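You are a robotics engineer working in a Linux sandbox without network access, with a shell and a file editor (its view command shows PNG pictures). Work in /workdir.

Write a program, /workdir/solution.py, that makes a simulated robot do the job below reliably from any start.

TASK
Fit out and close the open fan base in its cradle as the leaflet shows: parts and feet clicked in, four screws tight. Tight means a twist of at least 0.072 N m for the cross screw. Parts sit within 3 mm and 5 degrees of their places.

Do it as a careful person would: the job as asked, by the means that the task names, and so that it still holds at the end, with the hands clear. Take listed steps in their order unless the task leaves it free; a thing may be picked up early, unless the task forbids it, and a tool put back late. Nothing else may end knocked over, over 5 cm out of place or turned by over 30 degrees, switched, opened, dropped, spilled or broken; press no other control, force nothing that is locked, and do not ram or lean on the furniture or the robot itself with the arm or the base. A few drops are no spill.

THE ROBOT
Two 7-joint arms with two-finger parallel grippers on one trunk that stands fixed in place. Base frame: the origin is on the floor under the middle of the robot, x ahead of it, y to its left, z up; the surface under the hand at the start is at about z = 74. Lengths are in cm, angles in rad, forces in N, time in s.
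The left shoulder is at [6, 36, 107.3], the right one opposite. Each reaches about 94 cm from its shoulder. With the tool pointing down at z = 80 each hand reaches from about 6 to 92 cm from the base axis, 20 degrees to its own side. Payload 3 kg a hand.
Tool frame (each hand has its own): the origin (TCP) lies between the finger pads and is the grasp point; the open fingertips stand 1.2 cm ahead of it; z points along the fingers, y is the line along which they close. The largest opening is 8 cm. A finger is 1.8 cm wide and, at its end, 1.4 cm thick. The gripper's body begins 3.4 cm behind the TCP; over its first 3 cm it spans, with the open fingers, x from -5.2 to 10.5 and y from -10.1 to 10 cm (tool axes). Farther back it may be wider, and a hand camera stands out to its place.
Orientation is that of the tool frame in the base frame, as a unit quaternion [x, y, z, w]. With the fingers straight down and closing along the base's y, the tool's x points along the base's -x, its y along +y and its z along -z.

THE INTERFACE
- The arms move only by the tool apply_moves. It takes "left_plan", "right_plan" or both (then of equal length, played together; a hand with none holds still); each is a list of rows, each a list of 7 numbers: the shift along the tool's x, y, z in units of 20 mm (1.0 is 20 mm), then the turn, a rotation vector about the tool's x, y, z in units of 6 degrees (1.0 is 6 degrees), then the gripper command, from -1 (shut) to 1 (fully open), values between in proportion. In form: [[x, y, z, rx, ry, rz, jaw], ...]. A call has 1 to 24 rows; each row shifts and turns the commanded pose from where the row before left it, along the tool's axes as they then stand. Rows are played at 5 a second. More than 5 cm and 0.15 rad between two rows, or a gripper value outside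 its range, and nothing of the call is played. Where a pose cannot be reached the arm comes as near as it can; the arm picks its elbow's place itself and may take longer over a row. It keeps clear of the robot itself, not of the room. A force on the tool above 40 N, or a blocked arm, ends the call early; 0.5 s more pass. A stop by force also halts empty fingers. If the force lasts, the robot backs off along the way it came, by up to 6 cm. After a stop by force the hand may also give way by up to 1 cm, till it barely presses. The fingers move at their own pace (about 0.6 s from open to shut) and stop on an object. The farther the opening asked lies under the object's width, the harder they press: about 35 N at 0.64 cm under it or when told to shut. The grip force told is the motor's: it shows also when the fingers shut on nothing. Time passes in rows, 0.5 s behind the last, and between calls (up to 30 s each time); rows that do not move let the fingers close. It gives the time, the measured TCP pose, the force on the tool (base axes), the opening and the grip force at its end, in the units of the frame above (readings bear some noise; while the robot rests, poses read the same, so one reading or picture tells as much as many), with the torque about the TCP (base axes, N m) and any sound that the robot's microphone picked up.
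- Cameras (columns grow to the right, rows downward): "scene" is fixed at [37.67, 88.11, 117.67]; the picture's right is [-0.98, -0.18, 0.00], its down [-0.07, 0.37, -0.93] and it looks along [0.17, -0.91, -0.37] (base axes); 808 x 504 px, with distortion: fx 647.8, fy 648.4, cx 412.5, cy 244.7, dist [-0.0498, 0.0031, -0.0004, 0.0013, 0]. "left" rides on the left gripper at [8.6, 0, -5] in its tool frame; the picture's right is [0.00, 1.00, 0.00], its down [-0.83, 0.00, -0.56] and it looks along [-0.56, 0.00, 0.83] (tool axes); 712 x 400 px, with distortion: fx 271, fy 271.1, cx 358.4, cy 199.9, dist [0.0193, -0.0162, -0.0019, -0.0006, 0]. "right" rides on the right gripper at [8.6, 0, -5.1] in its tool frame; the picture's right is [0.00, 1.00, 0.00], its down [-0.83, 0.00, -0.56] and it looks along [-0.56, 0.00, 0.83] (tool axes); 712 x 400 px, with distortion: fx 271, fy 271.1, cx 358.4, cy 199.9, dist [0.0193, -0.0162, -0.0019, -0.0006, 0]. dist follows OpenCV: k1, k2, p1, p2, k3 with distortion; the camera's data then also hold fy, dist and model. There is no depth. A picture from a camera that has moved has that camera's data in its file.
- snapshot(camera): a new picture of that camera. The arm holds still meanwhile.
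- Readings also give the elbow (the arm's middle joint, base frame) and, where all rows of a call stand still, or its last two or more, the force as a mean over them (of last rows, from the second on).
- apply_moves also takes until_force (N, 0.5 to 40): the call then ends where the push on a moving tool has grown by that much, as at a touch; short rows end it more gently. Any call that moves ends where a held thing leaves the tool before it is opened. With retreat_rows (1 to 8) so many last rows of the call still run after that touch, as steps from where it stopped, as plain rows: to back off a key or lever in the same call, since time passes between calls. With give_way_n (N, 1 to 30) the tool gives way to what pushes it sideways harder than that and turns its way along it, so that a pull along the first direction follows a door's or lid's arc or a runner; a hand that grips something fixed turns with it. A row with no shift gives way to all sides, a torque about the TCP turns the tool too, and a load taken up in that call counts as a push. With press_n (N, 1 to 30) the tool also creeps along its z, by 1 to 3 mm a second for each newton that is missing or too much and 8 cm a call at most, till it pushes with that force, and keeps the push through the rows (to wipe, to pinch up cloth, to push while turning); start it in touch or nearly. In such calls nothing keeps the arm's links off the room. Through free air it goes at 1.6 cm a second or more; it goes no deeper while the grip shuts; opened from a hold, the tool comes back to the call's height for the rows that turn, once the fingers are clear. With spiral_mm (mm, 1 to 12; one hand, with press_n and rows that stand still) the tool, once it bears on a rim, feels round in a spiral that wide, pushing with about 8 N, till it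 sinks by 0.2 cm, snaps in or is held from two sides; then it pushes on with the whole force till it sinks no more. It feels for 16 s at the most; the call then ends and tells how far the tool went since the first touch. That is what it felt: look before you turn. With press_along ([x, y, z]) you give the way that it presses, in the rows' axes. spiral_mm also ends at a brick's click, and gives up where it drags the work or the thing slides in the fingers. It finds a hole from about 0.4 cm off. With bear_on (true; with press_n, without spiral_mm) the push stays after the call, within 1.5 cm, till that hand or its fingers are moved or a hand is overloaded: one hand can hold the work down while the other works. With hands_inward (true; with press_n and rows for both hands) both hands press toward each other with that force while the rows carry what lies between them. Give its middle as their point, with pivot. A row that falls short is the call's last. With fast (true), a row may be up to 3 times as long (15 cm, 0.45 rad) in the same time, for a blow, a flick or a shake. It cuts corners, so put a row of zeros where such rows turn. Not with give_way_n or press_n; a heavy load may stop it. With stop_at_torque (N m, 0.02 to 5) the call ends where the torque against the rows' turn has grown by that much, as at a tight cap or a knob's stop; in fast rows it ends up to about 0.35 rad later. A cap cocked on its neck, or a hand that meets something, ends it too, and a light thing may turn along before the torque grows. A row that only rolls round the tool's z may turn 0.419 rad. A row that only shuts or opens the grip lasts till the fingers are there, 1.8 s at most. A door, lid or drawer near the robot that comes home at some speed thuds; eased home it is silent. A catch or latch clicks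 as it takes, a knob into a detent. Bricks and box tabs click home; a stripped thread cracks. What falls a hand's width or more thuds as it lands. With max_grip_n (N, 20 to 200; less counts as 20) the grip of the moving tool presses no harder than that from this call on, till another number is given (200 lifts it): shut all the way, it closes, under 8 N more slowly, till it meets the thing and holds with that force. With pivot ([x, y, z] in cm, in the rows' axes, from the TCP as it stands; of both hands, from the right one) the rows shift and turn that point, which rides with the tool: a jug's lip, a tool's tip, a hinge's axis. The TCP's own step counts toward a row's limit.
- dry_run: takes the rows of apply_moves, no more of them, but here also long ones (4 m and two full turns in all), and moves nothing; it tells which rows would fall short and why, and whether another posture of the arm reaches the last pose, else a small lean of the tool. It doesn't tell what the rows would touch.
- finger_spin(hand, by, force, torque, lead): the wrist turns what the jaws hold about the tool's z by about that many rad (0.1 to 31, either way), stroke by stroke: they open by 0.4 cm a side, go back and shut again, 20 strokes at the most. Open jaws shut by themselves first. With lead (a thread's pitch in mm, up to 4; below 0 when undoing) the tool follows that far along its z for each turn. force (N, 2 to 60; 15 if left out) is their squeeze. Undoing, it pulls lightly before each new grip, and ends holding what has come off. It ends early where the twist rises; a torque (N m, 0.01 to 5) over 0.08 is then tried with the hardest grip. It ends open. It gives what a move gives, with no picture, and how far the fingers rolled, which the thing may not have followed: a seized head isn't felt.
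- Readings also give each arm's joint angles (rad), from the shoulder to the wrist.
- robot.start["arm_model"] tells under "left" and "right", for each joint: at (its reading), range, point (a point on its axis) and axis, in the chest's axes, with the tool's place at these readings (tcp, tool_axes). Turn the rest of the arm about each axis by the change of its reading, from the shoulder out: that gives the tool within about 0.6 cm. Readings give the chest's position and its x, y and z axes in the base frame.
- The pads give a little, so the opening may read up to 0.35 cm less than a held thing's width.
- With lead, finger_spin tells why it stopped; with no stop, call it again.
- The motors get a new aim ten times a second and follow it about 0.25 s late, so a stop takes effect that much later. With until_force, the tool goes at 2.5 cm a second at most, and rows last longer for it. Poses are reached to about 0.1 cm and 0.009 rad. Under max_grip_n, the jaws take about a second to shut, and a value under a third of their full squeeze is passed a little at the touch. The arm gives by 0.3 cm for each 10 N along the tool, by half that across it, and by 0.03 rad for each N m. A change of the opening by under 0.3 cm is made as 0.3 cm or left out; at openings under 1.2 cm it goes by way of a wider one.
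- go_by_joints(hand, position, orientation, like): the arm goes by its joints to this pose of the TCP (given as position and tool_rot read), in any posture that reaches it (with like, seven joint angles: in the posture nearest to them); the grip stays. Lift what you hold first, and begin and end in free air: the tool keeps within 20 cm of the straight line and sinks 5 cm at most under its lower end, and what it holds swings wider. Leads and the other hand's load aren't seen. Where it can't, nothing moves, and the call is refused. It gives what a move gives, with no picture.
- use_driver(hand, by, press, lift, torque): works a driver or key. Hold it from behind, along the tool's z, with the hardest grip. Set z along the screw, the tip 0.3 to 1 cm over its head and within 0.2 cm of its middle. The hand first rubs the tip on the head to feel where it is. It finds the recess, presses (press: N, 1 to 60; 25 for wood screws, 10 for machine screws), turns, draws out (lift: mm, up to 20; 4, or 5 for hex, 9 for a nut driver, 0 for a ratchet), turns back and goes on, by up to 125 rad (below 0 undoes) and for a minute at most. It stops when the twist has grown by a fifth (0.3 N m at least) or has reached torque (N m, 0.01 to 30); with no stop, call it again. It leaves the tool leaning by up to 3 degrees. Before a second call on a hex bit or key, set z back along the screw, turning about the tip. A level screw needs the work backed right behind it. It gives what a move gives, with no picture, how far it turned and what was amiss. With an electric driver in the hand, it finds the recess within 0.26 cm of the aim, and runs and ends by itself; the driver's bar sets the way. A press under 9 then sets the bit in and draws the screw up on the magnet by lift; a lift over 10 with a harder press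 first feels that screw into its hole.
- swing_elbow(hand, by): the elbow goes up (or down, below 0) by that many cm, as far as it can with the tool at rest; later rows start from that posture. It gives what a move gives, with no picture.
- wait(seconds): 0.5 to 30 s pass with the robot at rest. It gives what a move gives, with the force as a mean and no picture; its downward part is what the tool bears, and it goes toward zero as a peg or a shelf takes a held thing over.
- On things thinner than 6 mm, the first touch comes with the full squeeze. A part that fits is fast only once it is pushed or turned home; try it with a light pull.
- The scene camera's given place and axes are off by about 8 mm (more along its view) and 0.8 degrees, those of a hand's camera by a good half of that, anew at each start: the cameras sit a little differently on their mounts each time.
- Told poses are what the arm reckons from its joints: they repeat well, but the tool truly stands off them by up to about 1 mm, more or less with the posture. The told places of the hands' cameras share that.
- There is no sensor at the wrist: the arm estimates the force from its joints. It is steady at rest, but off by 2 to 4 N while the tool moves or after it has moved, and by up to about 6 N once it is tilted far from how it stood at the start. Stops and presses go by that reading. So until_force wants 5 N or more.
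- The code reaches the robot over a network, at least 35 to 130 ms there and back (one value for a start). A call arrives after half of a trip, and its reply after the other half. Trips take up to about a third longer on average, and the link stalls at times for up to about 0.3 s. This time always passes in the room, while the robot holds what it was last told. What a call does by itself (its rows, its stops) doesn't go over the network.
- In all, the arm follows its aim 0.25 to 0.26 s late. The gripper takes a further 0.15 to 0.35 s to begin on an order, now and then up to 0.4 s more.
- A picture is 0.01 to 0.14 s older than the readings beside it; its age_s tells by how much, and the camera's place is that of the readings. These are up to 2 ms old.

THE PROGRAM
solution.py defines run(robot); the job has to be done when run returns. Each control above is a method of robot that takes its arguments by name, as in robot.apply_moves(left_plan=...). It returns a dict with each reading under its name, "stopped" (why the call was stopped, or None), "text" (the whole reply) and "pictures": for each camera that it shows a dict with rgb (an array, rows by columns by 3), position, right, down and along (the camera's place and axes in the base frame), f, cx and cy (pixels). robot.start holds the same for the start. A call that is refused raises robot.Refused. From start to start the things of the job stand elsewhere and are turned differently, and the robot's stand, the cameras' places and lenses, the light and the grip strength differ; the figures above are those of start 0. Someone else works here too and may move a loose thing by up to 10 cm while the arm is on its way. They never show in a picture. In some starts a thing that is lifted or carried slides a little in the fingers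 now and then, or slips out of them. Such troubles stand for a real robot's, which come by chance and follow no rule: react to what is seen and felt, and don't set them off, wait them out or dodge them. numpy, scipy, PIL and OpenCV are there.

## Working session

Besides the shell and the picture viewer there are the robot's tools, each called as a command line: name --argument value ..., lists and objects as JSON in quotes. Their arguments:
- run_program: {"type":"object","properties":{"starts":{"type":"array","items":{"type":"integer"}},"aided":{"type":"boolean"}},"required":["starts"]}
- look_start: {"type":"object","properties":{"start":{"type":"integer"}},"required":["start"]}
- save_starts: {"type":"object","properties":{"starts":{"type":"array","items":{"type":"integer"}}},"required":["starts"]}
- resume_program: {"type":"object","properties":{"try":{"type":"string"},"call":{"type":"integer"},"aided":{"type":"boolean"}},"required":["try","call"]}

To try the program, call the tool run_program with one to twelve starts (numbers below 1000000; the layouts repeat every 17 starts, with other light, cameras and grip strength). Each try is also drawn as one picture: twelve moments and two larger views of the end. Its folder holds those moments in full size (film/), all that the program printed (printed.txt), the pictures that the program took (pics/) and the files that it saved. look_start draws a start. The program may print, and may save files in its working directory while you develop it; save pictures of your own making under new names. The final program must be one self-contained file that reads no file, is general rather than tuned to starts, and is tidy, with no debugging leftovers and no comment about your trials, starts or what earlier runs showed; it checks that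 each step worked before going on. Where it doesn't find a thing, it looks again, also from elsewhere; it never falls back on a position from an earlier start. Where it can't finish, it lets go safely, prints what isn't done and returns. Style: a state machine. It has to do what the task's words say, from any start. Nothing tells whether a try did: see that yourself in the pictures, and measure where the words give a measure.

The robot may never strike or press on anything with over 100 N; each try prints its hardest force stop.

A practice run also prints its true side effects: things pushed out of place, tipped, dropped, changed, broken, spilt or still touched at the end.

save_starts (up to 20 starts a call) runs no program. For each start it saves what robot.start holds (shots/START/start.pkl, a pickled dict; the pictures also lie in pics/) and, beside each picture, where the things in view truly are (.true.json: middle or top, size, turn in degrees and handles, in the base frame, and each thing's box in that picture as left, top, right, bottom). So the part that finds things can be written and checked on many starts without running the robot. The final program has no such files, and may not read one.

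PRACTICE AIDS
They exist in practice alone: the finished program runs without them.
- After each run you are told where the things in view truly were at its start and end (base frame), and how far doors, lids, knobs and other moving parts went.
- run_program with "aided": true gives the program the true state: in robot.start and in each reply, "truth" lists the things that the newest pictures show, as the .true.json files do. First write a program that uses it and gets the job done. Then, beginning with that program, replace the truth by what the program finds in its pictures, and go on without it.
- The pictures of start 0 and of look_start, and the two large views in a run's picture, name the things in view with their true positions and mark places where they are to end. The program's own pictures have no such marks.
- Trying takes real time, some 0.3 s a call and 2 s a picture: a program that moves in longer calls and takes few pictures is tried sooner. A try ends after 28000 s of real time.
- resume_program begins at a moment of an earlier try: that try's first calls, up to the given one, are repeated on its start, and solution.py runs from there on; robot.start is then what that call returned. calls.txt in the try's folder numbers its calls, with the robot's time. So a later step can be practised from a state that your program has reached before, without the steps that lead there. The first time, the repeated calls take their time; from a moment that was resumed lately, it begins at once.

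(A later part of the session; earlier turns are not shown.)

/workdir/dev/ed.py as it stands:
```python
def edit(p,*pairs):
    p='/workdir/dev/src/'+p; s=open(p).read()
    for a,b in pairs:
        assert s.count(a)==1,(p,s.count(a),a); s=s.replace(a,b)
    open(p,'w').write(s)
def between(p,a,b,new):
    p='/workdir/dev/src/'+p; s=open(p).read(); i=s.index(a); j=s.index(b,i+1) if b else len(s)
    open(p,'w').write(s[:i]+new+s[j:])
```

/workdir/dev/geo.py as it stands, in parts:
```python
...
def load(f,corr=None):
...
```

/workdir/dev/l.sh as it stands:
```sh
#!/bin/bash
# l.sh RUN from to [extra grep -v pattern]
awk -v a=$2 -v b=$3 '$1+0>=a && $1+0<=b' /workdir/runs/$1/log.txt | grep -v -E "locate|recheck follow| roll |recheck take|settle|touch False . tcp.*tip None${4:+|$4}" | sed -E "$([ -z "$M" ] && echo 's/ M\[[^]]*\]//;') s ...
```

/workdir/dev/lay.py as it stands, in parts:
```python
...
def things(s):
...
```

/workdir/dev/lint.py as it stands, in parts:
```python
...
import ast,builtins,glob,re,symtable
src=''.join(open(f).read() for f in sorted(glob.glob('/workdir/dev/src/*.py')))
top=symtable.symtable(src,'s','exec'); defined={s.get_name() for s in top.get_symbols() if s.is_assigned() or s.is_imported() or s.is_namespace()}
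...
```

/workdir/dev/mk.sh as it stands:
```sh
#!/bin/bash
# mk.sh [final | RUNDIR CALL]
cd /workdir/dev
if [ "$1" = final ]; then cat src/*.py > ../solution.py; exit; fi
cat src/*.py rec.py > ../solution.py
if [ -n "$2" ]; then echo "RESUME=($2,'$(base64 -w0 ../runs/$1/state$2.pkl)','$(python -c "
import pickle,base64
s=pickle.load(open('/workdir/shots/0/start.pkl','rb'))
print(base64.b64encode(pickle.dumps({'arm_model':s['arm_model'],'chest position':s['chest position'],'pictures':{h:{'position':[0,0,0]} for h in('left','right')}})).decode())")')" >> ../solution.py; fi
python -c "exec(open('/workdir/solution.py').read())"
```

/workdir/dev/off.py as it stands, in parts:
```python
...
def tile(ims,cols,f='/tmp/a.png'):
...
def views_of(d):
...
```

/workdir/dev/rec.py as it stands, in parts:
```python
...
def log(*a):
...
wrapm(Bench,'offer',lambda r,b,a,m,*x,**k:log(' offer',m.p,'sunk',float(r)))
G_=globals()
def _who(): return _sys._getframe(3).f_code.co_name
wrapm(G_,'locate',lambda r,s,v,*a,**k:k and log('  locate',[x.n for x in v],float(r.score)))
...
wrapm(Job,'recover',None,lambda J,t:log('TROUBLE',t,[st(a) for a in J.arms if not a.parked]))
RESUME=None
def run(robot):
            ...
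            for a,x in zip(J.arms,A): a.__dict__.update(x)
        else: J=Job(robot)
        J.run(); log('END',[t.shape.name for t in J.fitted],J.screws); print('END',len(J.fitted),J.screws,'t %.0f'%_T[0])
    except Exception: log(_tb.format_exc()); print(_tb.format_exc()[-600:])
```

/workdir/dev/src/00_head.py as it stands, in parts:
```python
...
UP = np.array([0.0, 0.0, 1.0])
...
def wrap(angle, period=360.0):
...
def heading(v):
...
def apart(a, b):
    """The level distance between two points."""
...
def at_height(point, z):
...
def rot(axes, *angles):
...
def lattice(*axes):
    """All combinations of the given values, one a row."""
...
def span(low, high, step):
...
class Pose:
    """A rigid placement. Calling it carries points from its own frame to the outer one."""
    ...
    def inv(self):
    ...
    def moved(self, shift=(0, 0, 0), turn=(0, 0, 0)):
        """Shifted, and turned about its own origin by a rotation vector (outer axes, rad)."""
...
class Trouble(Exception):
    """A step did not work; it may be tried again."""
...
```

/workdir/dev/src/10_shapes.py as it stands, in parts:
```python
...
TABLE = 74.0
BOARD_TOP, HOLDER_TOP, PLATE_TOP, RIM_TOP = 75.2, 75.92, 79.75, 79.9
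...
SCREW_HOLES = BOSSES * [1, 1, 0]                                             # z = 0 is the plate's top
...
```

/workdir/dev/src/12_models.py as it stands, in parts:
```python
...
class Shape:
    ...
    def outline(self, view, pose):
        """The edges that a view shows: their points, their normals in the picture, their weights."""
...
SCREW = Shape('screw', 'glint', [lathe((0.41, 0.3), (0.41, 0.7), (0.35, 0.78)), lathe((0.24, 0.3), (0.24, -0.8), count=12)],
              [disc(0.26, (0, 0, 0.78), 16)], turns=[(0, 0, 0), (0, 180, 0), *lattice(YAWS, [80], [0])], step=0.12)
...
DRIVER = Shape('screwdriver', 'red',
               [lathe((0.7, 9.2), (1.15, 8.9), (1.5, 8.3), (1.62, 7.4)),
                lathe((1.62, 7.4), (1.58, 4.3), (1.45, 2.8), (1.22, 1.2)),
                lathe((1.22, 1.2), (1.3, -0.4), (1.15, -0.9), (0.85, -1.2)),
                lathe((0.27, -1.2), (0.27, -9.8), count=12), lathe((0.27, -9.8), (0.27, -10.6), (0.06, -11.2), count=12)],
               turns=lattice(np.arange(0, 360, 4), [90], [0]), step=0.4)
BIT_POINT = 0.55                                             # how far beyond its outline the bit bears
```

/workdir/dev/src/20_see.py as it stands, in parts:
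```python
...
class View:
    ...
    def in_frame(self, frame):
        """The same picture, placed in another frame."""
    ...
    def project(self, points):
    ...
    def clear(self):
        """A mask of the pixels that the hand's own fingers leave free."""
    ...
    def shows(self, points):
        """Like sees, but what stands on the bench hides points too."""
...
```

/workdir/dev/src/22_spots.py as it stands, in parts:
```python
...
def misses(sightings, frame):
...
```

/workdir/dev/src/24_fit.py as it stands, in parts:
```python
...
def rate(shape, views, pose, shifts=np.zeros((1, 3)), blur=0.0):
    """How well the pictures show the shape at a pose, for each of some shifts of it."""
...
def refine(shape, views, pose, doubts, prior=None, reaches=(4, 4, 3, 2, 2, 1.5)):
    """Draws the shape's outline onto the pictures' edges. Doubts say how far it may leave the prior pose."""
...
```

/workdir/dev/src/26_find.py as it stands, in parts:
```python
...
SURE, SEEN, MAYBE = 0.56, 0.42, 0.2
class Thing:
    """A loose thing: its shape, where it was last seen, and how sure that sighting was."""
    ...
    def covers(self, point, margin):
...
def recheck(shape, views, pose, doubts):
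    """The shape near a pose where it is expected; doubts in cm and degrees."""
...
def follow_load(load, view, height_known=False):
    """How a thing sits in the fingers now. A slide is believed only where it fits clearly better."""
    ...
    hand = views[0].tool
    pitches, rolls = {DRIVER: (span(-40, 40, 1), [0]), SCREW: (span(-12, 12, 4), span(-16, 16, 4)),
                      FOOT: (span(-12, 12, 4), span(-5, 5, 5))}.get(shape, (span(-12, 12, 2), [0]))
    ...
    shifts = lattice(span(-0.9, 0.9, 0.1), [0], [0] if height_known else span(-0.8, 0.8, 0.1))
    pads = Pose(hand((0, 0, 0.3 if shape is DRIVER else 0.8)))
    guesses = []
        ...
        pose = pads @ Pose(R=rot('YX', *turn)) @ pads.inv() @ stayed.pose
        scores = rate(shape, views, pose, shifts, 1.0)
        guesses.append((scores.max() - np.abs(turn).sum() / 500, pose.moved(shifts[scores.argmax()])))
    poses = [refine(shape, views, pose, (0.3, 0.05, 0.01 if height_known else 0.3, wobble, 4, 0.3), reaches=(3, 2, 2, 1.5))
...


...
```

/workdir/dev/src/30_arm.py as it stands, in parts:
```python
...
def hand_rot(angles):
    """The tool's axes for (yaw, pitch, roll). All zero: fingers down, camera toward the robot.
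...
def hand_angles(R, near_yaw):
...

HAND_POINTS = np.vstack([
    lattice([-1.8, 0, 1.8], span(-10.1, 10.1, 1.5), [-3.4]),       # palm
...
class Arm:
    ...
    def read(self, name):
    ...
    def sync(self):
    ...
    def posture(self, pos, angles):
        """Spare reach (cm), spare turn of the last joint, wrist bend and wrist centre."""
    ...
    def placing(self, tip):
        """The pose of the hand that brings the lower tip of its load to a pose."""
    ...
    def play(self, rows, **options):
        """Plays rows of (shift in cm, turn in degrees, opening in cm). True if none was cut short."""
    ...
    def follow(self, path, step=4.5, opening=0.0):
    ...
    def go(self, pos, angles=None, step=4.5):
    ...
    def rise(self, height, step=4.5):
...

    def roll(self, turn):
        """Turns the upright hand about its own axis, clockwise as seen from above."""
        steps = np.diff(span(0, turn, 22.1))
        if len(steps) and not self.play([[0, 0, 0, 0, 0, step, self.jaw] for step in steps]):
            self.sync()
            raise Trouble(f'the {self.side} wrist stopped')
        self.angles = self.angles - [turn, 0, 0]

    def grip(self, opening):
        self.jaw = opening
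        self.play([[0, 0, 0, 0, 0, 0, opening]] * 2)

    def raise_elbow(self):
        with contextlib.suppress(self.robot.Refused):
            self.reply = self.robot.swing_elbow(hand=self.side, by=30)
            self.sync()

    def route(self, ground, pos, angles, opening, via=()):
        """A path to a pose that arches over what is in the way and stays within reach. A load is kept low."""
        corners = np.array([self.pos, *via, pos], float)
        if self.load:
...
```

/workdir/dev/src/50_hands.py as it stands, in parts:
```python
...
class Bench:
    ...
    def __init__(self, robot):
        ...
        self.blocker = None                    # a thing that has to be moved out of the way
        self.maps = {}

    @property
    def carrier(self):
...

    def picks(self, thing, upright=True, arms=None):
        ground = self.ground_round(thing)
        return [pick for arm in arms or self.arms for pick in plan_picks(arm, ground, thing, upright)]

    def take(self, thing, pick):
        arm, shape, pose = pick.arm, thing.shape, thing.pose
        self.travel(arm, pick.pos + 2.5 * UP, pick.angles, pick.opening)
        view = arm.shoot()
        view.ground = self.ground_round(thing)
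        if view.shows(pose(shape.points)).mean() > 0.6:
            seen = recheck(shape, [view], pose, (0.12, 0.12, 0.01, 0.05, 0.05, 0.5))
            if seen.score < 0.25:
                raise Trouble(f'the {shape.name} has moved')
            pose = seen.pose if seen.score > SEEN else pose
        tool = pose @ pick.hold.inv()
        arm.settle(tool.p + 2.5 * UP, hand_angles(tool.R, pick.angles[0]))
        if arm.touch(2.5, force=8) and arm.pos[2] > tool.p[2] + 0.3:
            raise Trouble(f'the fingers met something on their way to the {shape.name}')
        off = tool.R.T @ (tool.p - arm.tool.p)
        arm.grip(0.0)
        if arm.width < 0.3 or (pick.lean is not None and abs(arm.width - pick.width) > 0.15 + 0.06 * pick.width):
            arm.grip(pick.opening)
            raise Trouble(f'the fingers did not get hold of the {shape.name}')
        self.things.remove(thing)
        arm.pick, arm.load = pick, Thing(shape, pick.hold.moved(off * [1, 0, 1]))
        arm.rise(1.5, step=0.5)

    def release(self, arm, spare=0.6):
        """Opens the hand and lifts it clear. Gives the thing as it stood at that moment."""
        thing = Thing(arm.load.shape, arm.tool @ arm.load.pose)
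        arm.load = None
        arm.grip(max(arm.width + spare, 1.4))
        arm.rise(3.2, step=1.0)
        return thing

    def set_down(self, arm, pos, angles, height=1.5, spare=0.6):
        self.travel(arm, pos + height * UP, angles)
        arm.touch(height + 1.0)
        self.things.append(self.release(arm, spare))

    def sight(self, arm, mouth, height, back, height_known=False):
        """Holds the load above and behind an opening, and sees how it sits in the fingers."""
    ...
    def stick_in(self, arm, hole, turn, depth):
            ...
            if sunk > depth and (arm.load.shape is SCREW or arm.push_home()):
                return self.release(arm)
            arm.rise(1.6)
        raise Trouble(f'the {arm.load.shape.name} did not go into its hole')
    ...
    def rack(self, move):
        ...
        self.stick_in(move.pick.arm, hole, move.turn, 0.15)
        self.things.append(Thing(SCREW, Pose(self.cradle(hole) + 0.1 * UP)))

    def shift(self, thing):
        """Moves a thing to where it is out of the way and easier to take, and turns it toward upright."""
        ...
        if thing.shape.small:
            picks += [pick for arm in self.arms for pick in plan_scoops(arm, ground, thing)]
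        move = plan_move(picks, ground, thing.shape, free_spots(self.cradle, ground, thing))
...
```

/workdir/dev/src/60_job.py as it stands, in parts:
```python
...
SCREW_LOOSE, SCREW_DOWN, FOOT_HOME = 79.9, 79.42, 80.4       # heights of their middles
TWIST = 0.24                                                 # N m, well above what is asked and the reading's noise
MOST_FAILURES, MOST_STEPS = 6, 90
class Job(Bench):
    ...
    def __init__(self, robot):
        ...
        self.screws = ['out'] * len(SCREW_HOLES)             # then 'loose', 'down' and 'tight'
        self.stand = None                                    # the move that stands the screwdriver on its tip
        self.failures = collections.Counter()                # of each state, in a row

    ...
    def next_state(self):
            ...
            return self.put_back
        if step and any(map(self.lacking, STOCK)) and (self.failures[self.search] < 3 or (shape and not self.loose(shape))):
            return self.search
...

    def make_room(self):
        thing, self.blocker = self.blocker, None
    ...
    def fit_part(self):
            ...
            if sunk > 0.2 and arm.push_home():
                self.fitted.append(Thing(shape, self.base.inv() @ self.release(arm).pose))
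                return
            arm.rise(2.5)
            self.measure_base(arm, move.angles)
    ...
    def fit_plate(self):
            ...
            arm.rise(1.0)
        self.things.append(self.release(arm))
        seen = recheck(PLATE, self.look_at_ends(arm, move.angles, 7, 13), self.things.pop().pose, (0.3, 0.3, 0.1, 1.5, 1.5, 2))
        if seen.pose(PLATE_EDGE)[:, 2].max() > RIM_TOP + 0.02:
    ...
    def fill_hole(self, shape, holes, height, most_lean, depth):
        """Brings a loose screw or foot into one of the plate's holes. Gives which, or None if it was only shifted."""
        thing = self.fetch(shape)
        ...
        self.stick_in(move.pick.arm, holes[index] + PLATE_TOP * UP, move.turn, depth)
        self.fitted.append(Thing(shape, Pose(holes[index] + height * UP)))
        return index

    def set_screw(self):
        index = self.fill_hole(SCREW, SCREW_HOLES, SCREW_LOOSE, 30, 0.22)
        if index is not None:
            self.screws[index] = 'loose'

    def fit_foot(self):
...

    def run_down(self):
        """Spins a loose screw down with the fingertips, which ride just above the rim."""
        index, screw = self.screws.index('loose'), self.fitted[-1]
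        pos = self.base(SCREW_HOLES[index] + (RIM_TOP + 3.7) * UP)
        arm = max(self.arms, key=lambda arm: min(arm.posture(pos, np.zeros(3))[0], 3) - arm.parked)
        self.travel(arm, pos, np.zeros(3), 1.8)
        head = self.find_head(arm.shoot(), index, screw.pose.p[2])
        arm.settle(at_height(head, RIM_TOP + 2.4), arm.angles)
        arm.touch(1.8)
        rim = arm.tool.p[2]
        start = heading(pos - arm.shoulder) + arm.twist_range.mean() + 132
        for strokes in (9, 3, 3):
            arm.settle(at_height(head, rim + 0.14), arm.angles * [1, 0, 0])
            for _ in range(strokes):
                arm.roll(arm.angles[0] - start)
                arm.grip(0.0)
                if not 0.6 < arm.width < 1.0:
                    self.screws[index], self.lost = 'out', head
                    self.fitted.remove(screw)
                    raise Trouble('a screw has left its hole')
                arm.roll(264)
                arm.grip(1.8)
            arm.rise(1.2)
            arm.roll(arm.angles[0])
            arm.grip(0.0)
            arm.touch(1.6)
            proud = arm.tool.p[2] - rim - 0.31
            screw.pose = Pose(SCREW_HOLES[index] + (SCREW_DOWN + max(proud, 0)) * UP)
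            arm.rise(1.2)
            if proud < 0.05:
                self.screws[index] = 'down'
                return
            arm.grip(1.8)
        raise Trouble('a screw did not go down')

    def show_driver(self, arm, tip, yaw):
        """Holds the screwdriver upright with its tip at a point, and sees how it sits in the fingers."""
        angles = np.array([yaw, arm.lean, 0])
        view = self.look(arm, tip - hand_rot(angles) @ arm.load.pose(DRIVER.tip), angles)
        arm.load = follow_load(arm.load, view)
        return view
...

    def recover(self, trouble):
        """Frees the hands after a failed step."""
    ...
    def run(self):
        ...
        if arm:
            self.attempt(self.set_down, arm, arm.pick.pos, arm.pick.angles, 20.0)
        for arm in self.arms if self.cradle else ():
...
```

```bash
cd /workdir/dev; cat > e.py <<'E'
import sys; sys.path.insert(0,'/workdir/dev')
from ed import *
between('60_job.py',"    def run_down(self):","    def recover(self",'''    def run_down(self):
        """Spins a loose screw down with the fingertips, which ride just above the rim, and feels how high it stands."""
        index, screw = self.screws.index('loose'), self.fitted[-1]
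        pos = self.base(SCREW_HOLES[index] + (RIM_TOP + 3.7) * UP)
        arm = max(self.arms, key=lambda arm: min(arm.posture(pos, np.zeros(3))[0], 3) - arm.parked)
        self.travel(arm, pos, np.zeros(3), 1.8)
        head = self.find_head(arm.shoot(), index, screw.pose.p[2])
        arm.settle(at_height(head, RIM_TOP + 2.4), arm.angles)
        arm.touch(1.8)
        rim = arm.tool.p[2]
        start = heading(pos - arm.shoulder) + arm.twist_range.mean() + STROKE / 2
        for _ in range(3):
            arm.settle(at_height(head, rim + 0.14), arm.angles * [1, 0, 0])
            for _ in range(int(np.clip((screw.pose.p[2] - SCREW_DOWN) / PITCH * 360 / STROKE + 1, 2, 9))):
                if not arm.stroke(start):
                    break
            arm.rise(1.2)
            arm.go(arm.pos, np.zeros(3))
            arm.grip(0.0)
            arm.touch(1.6)
            proud = arm.tool.p[2] - rim - HEAD_ABOVE_RIM
            screw.pose = Pose(SCREW_HOLES[index] + (SCREW_DOWN + max(proud, 0)) * UP)
            arm.rise(1.2)
            if proud < -0.22:
                self.screws[index], self.lost = 'out', head
                self.fitted.remove(screw)
                raise Trouble('a screw has left its hole')
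            if proud < 0.05:
                self.screws[index] = 'down'
                return
            arm.grip(1.8)
        raise Trouble('a screw did not go down')

    def show_driver(self, arm, tip, yaw):
        """Holds the screwdriver upright with its tip at a point, and sees how it sits in the fingers."""
        angles = np.array([yaw, arm.lean, 0])
        view = self.look(arm, tip - hand_rot(angles) @ arm.load.pose(DRIVER.tip), angles)
        arm.load = follow_load(arm.load, view)
        if arm.load.score < 0.3:
            raise Trouble('the screwdriver was not made out in the fingers')
        return view

    def swivel(self, arm, lean):
        """Lets a wall hold the screwdriver's tip, and turns the hand about its pads to another pitch."""
        spot, yaw = plan_swivel(arm, self.cradle, self.ground(), self.things, lean)
        self.show_driver(arm, spot + 3.5 * UP, yaw)
        if abs(arm.lean - arm.angles[1]) > 12:
            return
        angles = np.array([yaw, arm.lean, 0])
        pos = spot + BIT_POINT * UP - hand_rot(angles) @ arm.load.pose(DRIVER.tip)
        arm.go(pos + 3 * UP, angles, step=2.0)
        if not arm.touch(4.2) or arm.pos[2] > pos[2] + 0.9:
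            raise Trouble('the screwdriver did not meet the bench')
        toward = rot('Z', yaw) @ [np.sign(lean - arm.lean), 0, 0]
        pads = arm.tool(PADS) + 0.3 * UP + toward
        steps = lattice([yaw], span(arm.lean, lean, 3), [0])
        arm.go(arm.pos + 0.3 * UP)
        arm.follow([(pads - hand_rot(step) @ PADS, step) for step in steps], step=0.4)
        arm.load.pose = Pose(PADS, rot('Y', lean - arm.lean)) @ Pose(-PADS) @ arm.load.pose
        arm.rise(3.0)
        self.show_driver(arm, arm.tip, yaw)
        if abs(arm.lean - lean) > 8:
            raise Trouble('the screwdriver did not turn in the fingers')

    def take_driver(self):
        driver = self.fetch(DRIVER)
        above = self.base(SCREW_HOLES + (PLATE_TOP + 20) * UP)
        picks = self.picks(driver, arms=[arm for arm in self.arms if arm.posture(above, np.zeros(3))[0].min() > 0.5])
        if not picks:
            self.blame_neighbour(driver)
        pick = min(picks, key=lambda pick: pick.cost + abs(pick.lean) / 60 + (pick.lean > 0))
        self.take(driver, pick)
        if not self.driver_pick or self.driver_pick.arm is not pick.arm:
            self.driver_pick = pick

    def tighten(self):
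        """Sets the bit on a seated screw and turns till it has dropped into the cross and the twist has risen."""
        arm, index = self.carrier, self.screws.index('down')
        if abs(arm.lean) > 8:
            return self.swivel(arm, 0)
        hole = self.base(SCREW_HOLES[index] + PLATE_TOP * UP)
        yaw = heading(hole - arm.shoulder) + arm.twist_range.mean() + 110 - 20 * (self.failures[self.tighten] % 3)
        view = self.show_driver(arm, hole + rot('Z', yaw) @ [1.0, 0, 2.8], yaw)
        if abs(arm.lean) > 8:
            return
        arm.load = recheck(DRIVER, [view.in_frame(view.tool)], arm.load.pose, (0.2, 0.2, 0.01, 2, 2, 0.1))
        head = self.find_head(view, index, SCREW_DOWN)
        arm.settle(*arm.placing(Pose(head + 2.1 * UP, rot('Z', (arm.tool @ arm.load.pose).yaw))))
        if not arm.touch(2.2, force=5):
            raise Trouble('the screwdriver did not meet a screw')
        twists, tip = [0.0] * 3, arm.load.pose(DRIVER.tip).tolist()
        while np.mean(twists[-3:]) < TWIST and arm.posture(arm.pos, arm.angles)[1] > 12 and len(twists) < 36:
            arm.press(9, 2, turn=-3 * arm.tool.R[2], pivot=tip)
            twists.append(arm.read('moment')[2])
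        arm.press(5, 2, turn=3.5 * arm.tool.R[2], pivot=tip)
        arm.rise(3.0, step=1.0)
        if np.mean(twists[-3:]) < TWIST:
            raise Trouble('the screwdriver did not get a screw tight')
        self.screws[index] = 'tight'

    def return_driver(self):
        """Lays the screwdriver down where it was, tip first."""
        arm = self.carrier
        arm.pick = pick = self.driver_pick
        lean = pick.lean - 10 * np.sign(pick.lean)
        if abs(arm.lean - lean) > 8:
            return self.swivel(arm, lean)
        shifts = lattice([0], span(-1.5, 1.5, 0.5), [0])
        angles = np.tile(pick.angles, (len(shifts), 1))
        cost = np.minimum(pose_cost(arm, self.ground(), pick.pos + shifts, angles, pick.opening), 99) + apart(shifts, 0) / 4
        self.set_down(arm, pick.pos + shifts[cost.argmin()], pick.angles)

''')
edit('60_job.py',
("        self.stand = None                                    # the move that stands the screwdriver on its tip\n","        self.driver_pick = None                              # how the screwdriver was first taken from its place\n"),
("TWIST = 0.24 ","HEAD_ABOVE_RIM, PITCH = 0.31, 0.08                           # of a seated screw; of its thread\nTWIST = 0.24 "),
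("self.attempt(self.set_down, arm, arm.pick.pos, arm.pick.angles, 20.0)","self.attempt(self.set_down, arm, arm.pick.pos, arm.pick.angles)"),
("""                self.fitted.append(Thing(shape, self.base.inv() @ self.release(arm).pose))
                return
""","""                self.fitted.append(Thing(shape, self.base.inv() @ arm.tool @ arm.load.pose))
                return arm.release()
"""),
("""        self.things.append(self.release(arm))
        seen =""","""        self.let_go(arm)
        seen ="""),
("""        self.fitted.append(Thing(shape, Pose(holes[index] + height * UP)))
        return index

    def set_screw(self):
        index = self.fill_hole(SCREW, SCREW_HOLES, SCREW_LOOSE, 30, 0.22)
        if index is not None:
            self.screws[index] = 'loose'
""","""        self.fitted.append(Thing(shape, Pose(holes[index] + height * UP)))
        if shape is SCREW:
            self.screws[index] = 'loose'
        move.pick.arm.release()

    def set_screw(self):
        self.fill_hole(SCREW, SCREW_HOLES, SCREW_LOOSE, 30, 0.22)
"""),
("one of the plate's holes. Gives which, or None if it was only shifted.","one of the plate's holes, or first into a better lie."),
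)
edit('30_arm.py',
("HAND_POINTS = np","PADS = np.array([0, 0, 0.3])                                       # the middle between the pads\nSTROKE = 264                                                       # how far the wrist turns a screw at one go\nHAND_POINTS = np"))
between('30_arm.py',"    def roll(self","    def grip(",'''    def roll(self, turn):
        """Turns the upright hand about its own axis, clockwise as seen from above. True if it got there."""
        steps = np.diff(span(0, turn, 22.1))
        self.angles = self.angles - [turn / 2, 0, 0]
        if not len(steps) or self.play([[0, 0, 0, 0, 0, step, self.jaw] for step in steps]):
            self.angles = self.angles - [turn / 2, 0, 0]
            return True
        self.sync()
        return False

    def stroke(self, yaw):
        """From a yaw on, turns the screw between the fingertips by one stroke. True if they kept hold of it."""
        if not self.roll(self.angles[0] - yaw):
            return False
        self.grip(0.0)
        held = 0.65 < self.width < 1.0 and self.roll(STROKE)
        self.grip(1.8)
        return held

''')
edit('30_arm.py',("    def raise_elbow(",'''    def release(self):
        """Opens the hand a little and lifts it clear. What pops out of its seat at that is pushed home again."""
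        spare = 1.2 if self.load.shape is DRIVER else 0.6
        self.load, self.heard = None, ''
        self.grip(max(self.width + spare, 1.4))
        self.rise(3.2, step=1.0)
        if 'pop' in self.heard:
            self.grip(0.0)
            self.touch(3.2)
            self.push_home()
            self.rise(3.2, step=1.0)

    def raise_elbow('''))
between('50_hands.py',"    def picks(self","    def sight(",'''    def picks(self, thing, upright=True, arms=None):
        """The ways to take a thing. Those that are like a failed one cost more."""
        ground = self.ground_round(thing)
        return self.weighed([pick for arm in arms or self.arms for pick in plan_picks(arm, ground, thing, upright)])

    def weighed(self, picks):
        def alike(one, other):
            return apart(one.pos, other.pos) < 1.5 and abs(wrap(one.angles[0] - other.angles[0], 180)) < 35
        return [pick._replace(cost=pick.cost + 3 * sum(alike(pick, miss) for miss in self.misses)) for pick in picks]

    def take(self, thing, pick):
        arm, shape, pose = pick.arm, thing.shape, thing.pose
        self.travel(arm, pick.pos + 2.5 * UP, pick.angles, pick.opening)
        view = arm.shoot()
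        view.ground = self.ground_round(thing)
        self.misses.append(pick)
        if view.shows(pose(shape.points)).mean() > 0.6:
            seen = recheck(shape, [view], pose, (0.12, 0.12, 0.01, 0.05, 0.05, 0.5))
            if seen.score < 0.25:
                raise Trouble(f'the {shape.name} has moved')
            pose = seen.pose if seen.score > SEEN else pose
        tool = pose @ pick.hold.inv()
        arm.settle(tool.p + 2.5 * UP, hand_angles(tool.R, pick.angles[0]))
        if arm.touch(2.5, force=8) and arm.pos[2] > tool.p[2] + 0.3:
            self.doubted = [other for other in self.things if other is not thing and other.covers(pose.p, 13)]
            raise Trouble(f'the fingers met something on their way to the {shape.name}')
        off = tool.R.T @ (tool.p - arm.tool.p)
        arm.grip(0.0)
        if arm.width < 0.3 or (pick.lean is not None and abs(arm.width - pick.width) > 0.15 + 0.06 * pick.width):
            arm.grip(pick.opening)
            raise Trouble(f'the fingers did not get hold of the {shape.name}')
        self.misses.pop()
        self.things.remove(thing)
        arm.pick, arm.load = pick, Thing(shape, pick.hold.moved(off * [1, 0, 1]))
        arm.rise(1.5, step=0.5)

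    def let_go(self, arm):
        self.things.append(Thing(arm.load.shape, arm.tool @ arm.load.pose))
        arm.release()

    def set_down(self, arm, pos, angles):
        """Lowers the load till it bears. A screwdriver that meets the bench tip first turns in the fingers."""
        lowest = (Pose(pos, hand_rot(angles)) @ arm.load.pose)(arm.load.shape.corners)[:, 2].min()
        height = 1.5 + max(0, TABLE - lowest)
        self.travel(arm, pos + height * UP, angles)
        arm.touch(height + 1.0, force=11 if arm.load.shape is DRIVER else 6)
        self.let_go(arm)

''')
edit('50_hands.py',
("        self.maps = {}\n\n","        self.doubted = []                      # things that may no longer be where they were seen\n        self.misses = []                       # grasps that failed\n        self.maps = {}\n\n"),
("                return self.release(arm)\n","                return\n"),
("        self.things.append(Thing(SCREW, Pose(self.cradle(hole) + 0.1 * UP)))\n","        self.things.append(Thing(SCREW, Pose(self.cradle(hole) + 0.1 * UP)))\n        move.pick.arm.release()\n"),
("            picks += [pick for arm in self.arms for pick in plan_scoops(arm, ground, thing)]","            picks += self.weighed([pick for arm in self.arms for pick in plan_scoops(arm, ground, thing)])"),
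)
edit('60_job.py',
("        if step and any(map(self.lacking","        if step and self.doubted:\n            return self.check_neighbour\n        if step and any(map(self.lacking"),
("    def make_room(self):","    def check_neighbour(self):\n        self.confirm(self.doubted.pop())\n\n    def make_room(self):"))
edit('26_find.py',("span(-40, 40, 1)","span(-90, 90, 1)"))
E
python3 e.py; python3 lint.py; cat > t32.py <<'E'
from off import *
for run,ns in(('028_start8',(562,579,582)),('028_start3',(575,592,611,636,654,671)),('028_start1',range(640,700))):
  A,V=views_of(run); k=0
  for n in ns:
    if n in V and V[n].log['load'] and k<4:
        k+=1; l=V[n].log['load']; t=time.time(); L=Thing(DRIVER,Pose(l[1],l[2])); r=follow_load(L,V[n])
        le=lambda p:np.degrees(np.arctan2(-p.R[0,2],-p.R[2,2]))
        print(run,n,'lean %.0f -> %.1f'%(le(L.pose),le(r.pose)),'score %.2f'%r.score,r.pose.inv()(PADS),'%.1fs'%(time.time()-t))
E
python3 t32.py
```

```text
1833 lines; long: [1071, 1090, 1149, 1640]
028_start8 562 lean -87 -> -87.2 score 0.83 [ 0.03 -0.04  6.3 ] 0.5s
028_start8 579 lean -0 -> -0.1 score -0.04 [-0.08  0.03  6.3 ] 0.5s
028_start8 582 lean -40 -> -40.0 score 0.62 [0.03 1.01 6.43] 0.4s
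028_start3 575 lean -87 -> -86.9 score 0.74 [ 0.03 -0.13  6.28] 0.5s
028_start3 592 lean 0 -> -3.9 score 0.61 [0.03 0.06 5.78] 0.4s
028_start3 611 lean -4 -> -5.0 score 0.81 [0.02 0.13 5.93] 0.4s
028_start3 636 lean -5 -> -4.7 score 0.82 [0.02 0.13 5.93] 0.4s
028_start1 644 lean -90 -> -90.3 score 0.83 [ 0.04 -0.08  6.22] 0.5s
028_start1 662 lean -0 -> -0.1 score -0.04 [-0.11  0.03  6.23] 0.4s
028_start1 697 lean -0 -> -0.5 score 0.05 [0.12 0.52 6.23] 0.4s
028_start1 699 lean -40 -> -39.5 score 0.54 [0.09 0.52 5.4 ] 0.4s
```

```bash
cd /workdir/dev; ./l.sh 028_start8 576 600 | cut -c1-150 | head -20; cat > t33.py <<'E'
from off import *
ims=[]
for run,n in(('028_start8',579),('028_start1',662),('028_start1',697)):
    A,V=views_of(run); v=V[n]; w=v.in_frame(v.tool)
    sh=lattice(span(-2,2,.1),[0],span(-1.5,1.5,.1)); res=[]
    for lean in range(-90,10,2):
        R=hand_rot([0,lean,0]).T; p=Pose(PADS-R@[0,0,6.3],R)
        sc=rate(DRIVER,[w],p,sh,1.0); q=refine(DRIVER,[w],p.moved(sh[sc.argmax()]),(.3,.05,.3,.2,1,.3),reaches=(3,2,2,1.5)); res.append((rate(DRIVER,[w],q)[0],lean,sc.max(),q))
    print(run,n,hand_angles(v.tool.R,0),' '.join('%d:%.2f/%.2f'%(l,s0,s) for s,l,s0,q in res if s>.3))
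    s,l,s0,q=max(res,key=lambda r:r[0]); print(q.inv()(PADS))
    im=np.clip(v.image,0,255).astype(np.uint8).copy()
    P,_,_=DRIVER.outline(w,q)
    for x,ok in zip(w.project(P),w.shows(P)): cv2.circle(im,tuple(x.round().astype(int).tolist()),1,(0,255,0) if ok else (0,0,255),-1)
    ims.append(im[:,150:560])
tile(ims,3)
E
python3 t33.py
```

```text
576 press None r tcp [66.74 -24.7 87.24] tip [67.21 -22.36 69.61] F[1.1 -0.4 0.2] w3.23
577 STATE tighten cpu 102
579 load 0.44 [-0.04 0.03 6.6] z[0. -0.] -> [-3.27 -0.07 5.95] z[40.2 -0.] SLID
579 STATE tighten cpu 102
582 load 0.62 [-3.27 -0.07 5.95] z[40.2 -0.] -> [-3.36 0.02 5.87] z[40. 0.1] 
584 touch False r tcp [66.8 -23.98 92.78] tip [66.45 -25.18 74.93] F[3.5 0.9 1.6] w3.23
584 TROUBLE the screwdriver did not meet the holder ['r tcp [66.8 -23.98 92.78] tip [66.45 -25.18 74.93] F[3.5 0.9 1.6] w3.23']
585 STATE tighten cpu 103
587 load 0.64 [-3.36 0.02 5.87] z[40. 0.1] -> [-3.36 0.02 5.87] z[40. 0.1] 
589 touch False r tcp [66.9 -23.97 92.93] tip [66.68 -25.07 75.07] F[1.2 1.8 1.2] w3.23
589 TROUBLE the screwdriver did not meet the holder ['r tcp [66.9 -23.97 92.93] tip [66.68 -25.07 75.07] F[1.2 1.8 1.2] w3.23']
590 STATE tighten cpu 103
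592 load 0.83 [-3.36 0.02 5.87] z[40. 0.1] -> [-4.38 0.03 4.82] z[50.9 0.1] SLID
594 touch False r tcp [66.82 -24.15 92.6] tip [66.61 -25.16 74.96] F[2.2 0.3 2.8] w3.23
594 TROUBLE the screwdriver did not meet the holder ['r tcp [66.82 -24.15 92.6] tip [66.61 -25.16 74.96] F[2.2 0.3 2.8] w3.23']
595 STATE tighten cpu 103
597 load 0.85 [-4.38 0.03 4.82] z[50.9 0.1] -> [-4.32 -0. 4.9] z[51.1 0.2] 
599 touch False r tcp [66.79 -23.96 92.65] tip [66.49 -25.05 75.01] F[0.6 1.1 1.7] w3.23
599 TROUBLE the screwdriver did not meet the holder ['r tcp [66.79 -23.96 92.65] tip [66.49 -25.05 75.01] F[0.6 1.1 1.7] w3.23']
600 STATE tighten cpu 103
028_start8 579 [-168.44   -0.2    -0.03] -90:0.75/0.53 -84:0.69/0.65 -82:0.68/0.66 -78:0.61/0.59 -68:0.64/0.34 -66:0.63/0.37 -64:0.64/0.46 -62:0.66/0.30 -14:0.14/0.44 -12:0.12/0.41 -10:0.11/0.39 -8:0.11/0.37 -2:0.13/0.36
[ 0.03 -0.01  6.18]
028_start1 662 [-168.93   -0.38   -0.03] -66:0.63/0.63 -58:0.69/0.62 -48:0.70/0.46 -46:0.66/0.45 -44:0.67/0.33 6:0.18/0.31
[-0.43  0.01  5.76]
028_start1 697 [173.05  -0.57   0.22] -68:0.69/0.36 -66:0.70/0.61 -64:0.70/0.51 -62:0.72/0.37 -54:0.75/0.32 -52:0.72/0.61 -50:0.71/0.58 -48:0.73/0.47 -46:0.69/0.61 -44:0.65/0.49 -42:0.64/0.46
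[-0.32 -0.01  5.77]
```

View /tmp/a.png

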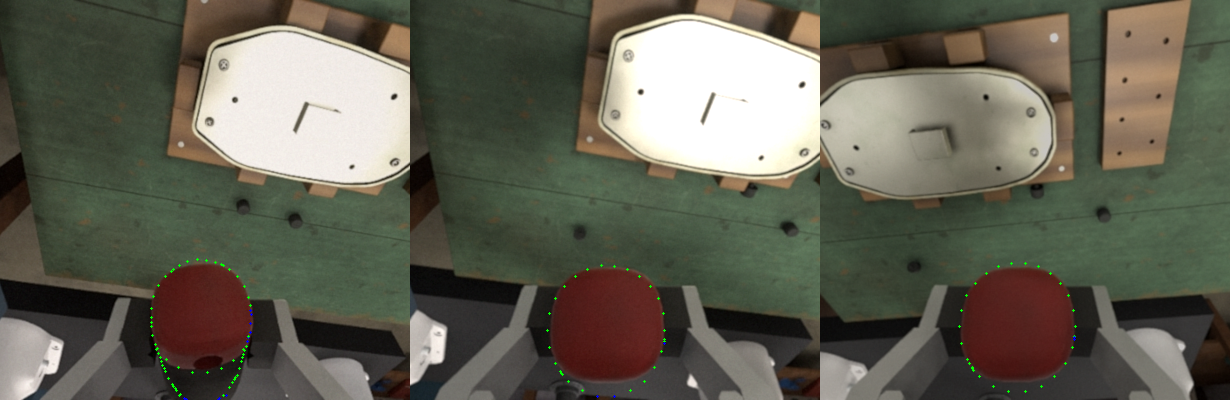

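```bash
cd /workdir/dev; cat > e.py <<'E'
import sys; sys.path.insert(0,'/workdir/dev')
from ed import *
edit('26_find.py',("""        scores = rate(shape, views, pose, shifts, 1.0)
        guesses.append((scores.max() - np.abs(turn).sum() / 500,""","""        scores = rate(shape, views, pose, shifts, 1.0) - 0.2 * (shape is DRIVER) * dot(shifts, shifts)
        guesses.append((scores.max() - min(np.abs(turn).sum(), 28) / 500,"""),
("pads = Pose(hand((0, 0, 0.3 if shape is DRIVER else 0.8)))","pads = Pose(hand(PADS if shape is DRIVER else 0.8 * UP))"))
s=open('/workdir/dev/rec.py').read()
s=s.replace("""        else: J=Job(robot)
""","""        else: J=Job(robot)
        if MODE in('feet','onlyfeet'):
            for sh in list(POCKETS): del POCKETS[sh]
            J.screws=['down' if MODE=='feet' else 'tight']+['tight']*3
            def tighten(s):
                if abs(s.carrier.lean)>8: return s.swivel(s.carrier,0)
                s.screws=['tight']*4
            Job.tighten=tighten
""").replace("RESUME=None","RESUME=MODE=None")
s=s.replace("G_=globals()","G_=globals()\nwrapm(G_,'plan_swivel',lambda r,*a:log(' swivel',r,'to',a[-1]))")
open('/workdir/dev/rec.py','w').write(s)
E
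python3 e.py; python3 t32.py; ./mk.sh; echo "MODE='feet'" >> ../solution.py
```

```text
028_start8 562 lean -87 -> -87.2 score 0.83 [ 0.03 -0.04  6.3 ] 0.5s
028_start8 579 lean -0 -> -89.0 score 0.74 [ 0.   -0.07  6.26] 0.5s
028_start8 582 lean -40 -> -50.1 score 0.82 [0.05 0.76 6.28] 0.4s
028_start3 575 lean -87 -> -88.9 score 0.83 [ 0.05 -0.04  6.35] 0.5s
028_start3 592 lean 0 -> -5.3 score 0.80 [0.02 0.13 5.91] 0.5s
028_start3 611 lean -4 -> -5.0 score 0.81 [0.02 0.13 5.93] 0.4s
028_start3 636 lean -5 -> -4.7 score 0.82 [0.02 0.13 5.93] 0.4s
028_start1 644 lean -90 -> -90.3 score 0.83 [ 0.04 -0.08  6.22] 0.5s
028_start1 662 lean -0 -> -48.9 score 0.56 [-0.06  0.38  6.22] 0.4s
028_start1 697 lean -0 -> -47.8 score 0.50 [0.18 0.17 5.9 ] 0.4s
028_start1 699 lean -40 -> -39.5 score 0.54 [0.09 0.52 5.4 ] 0.4s
```

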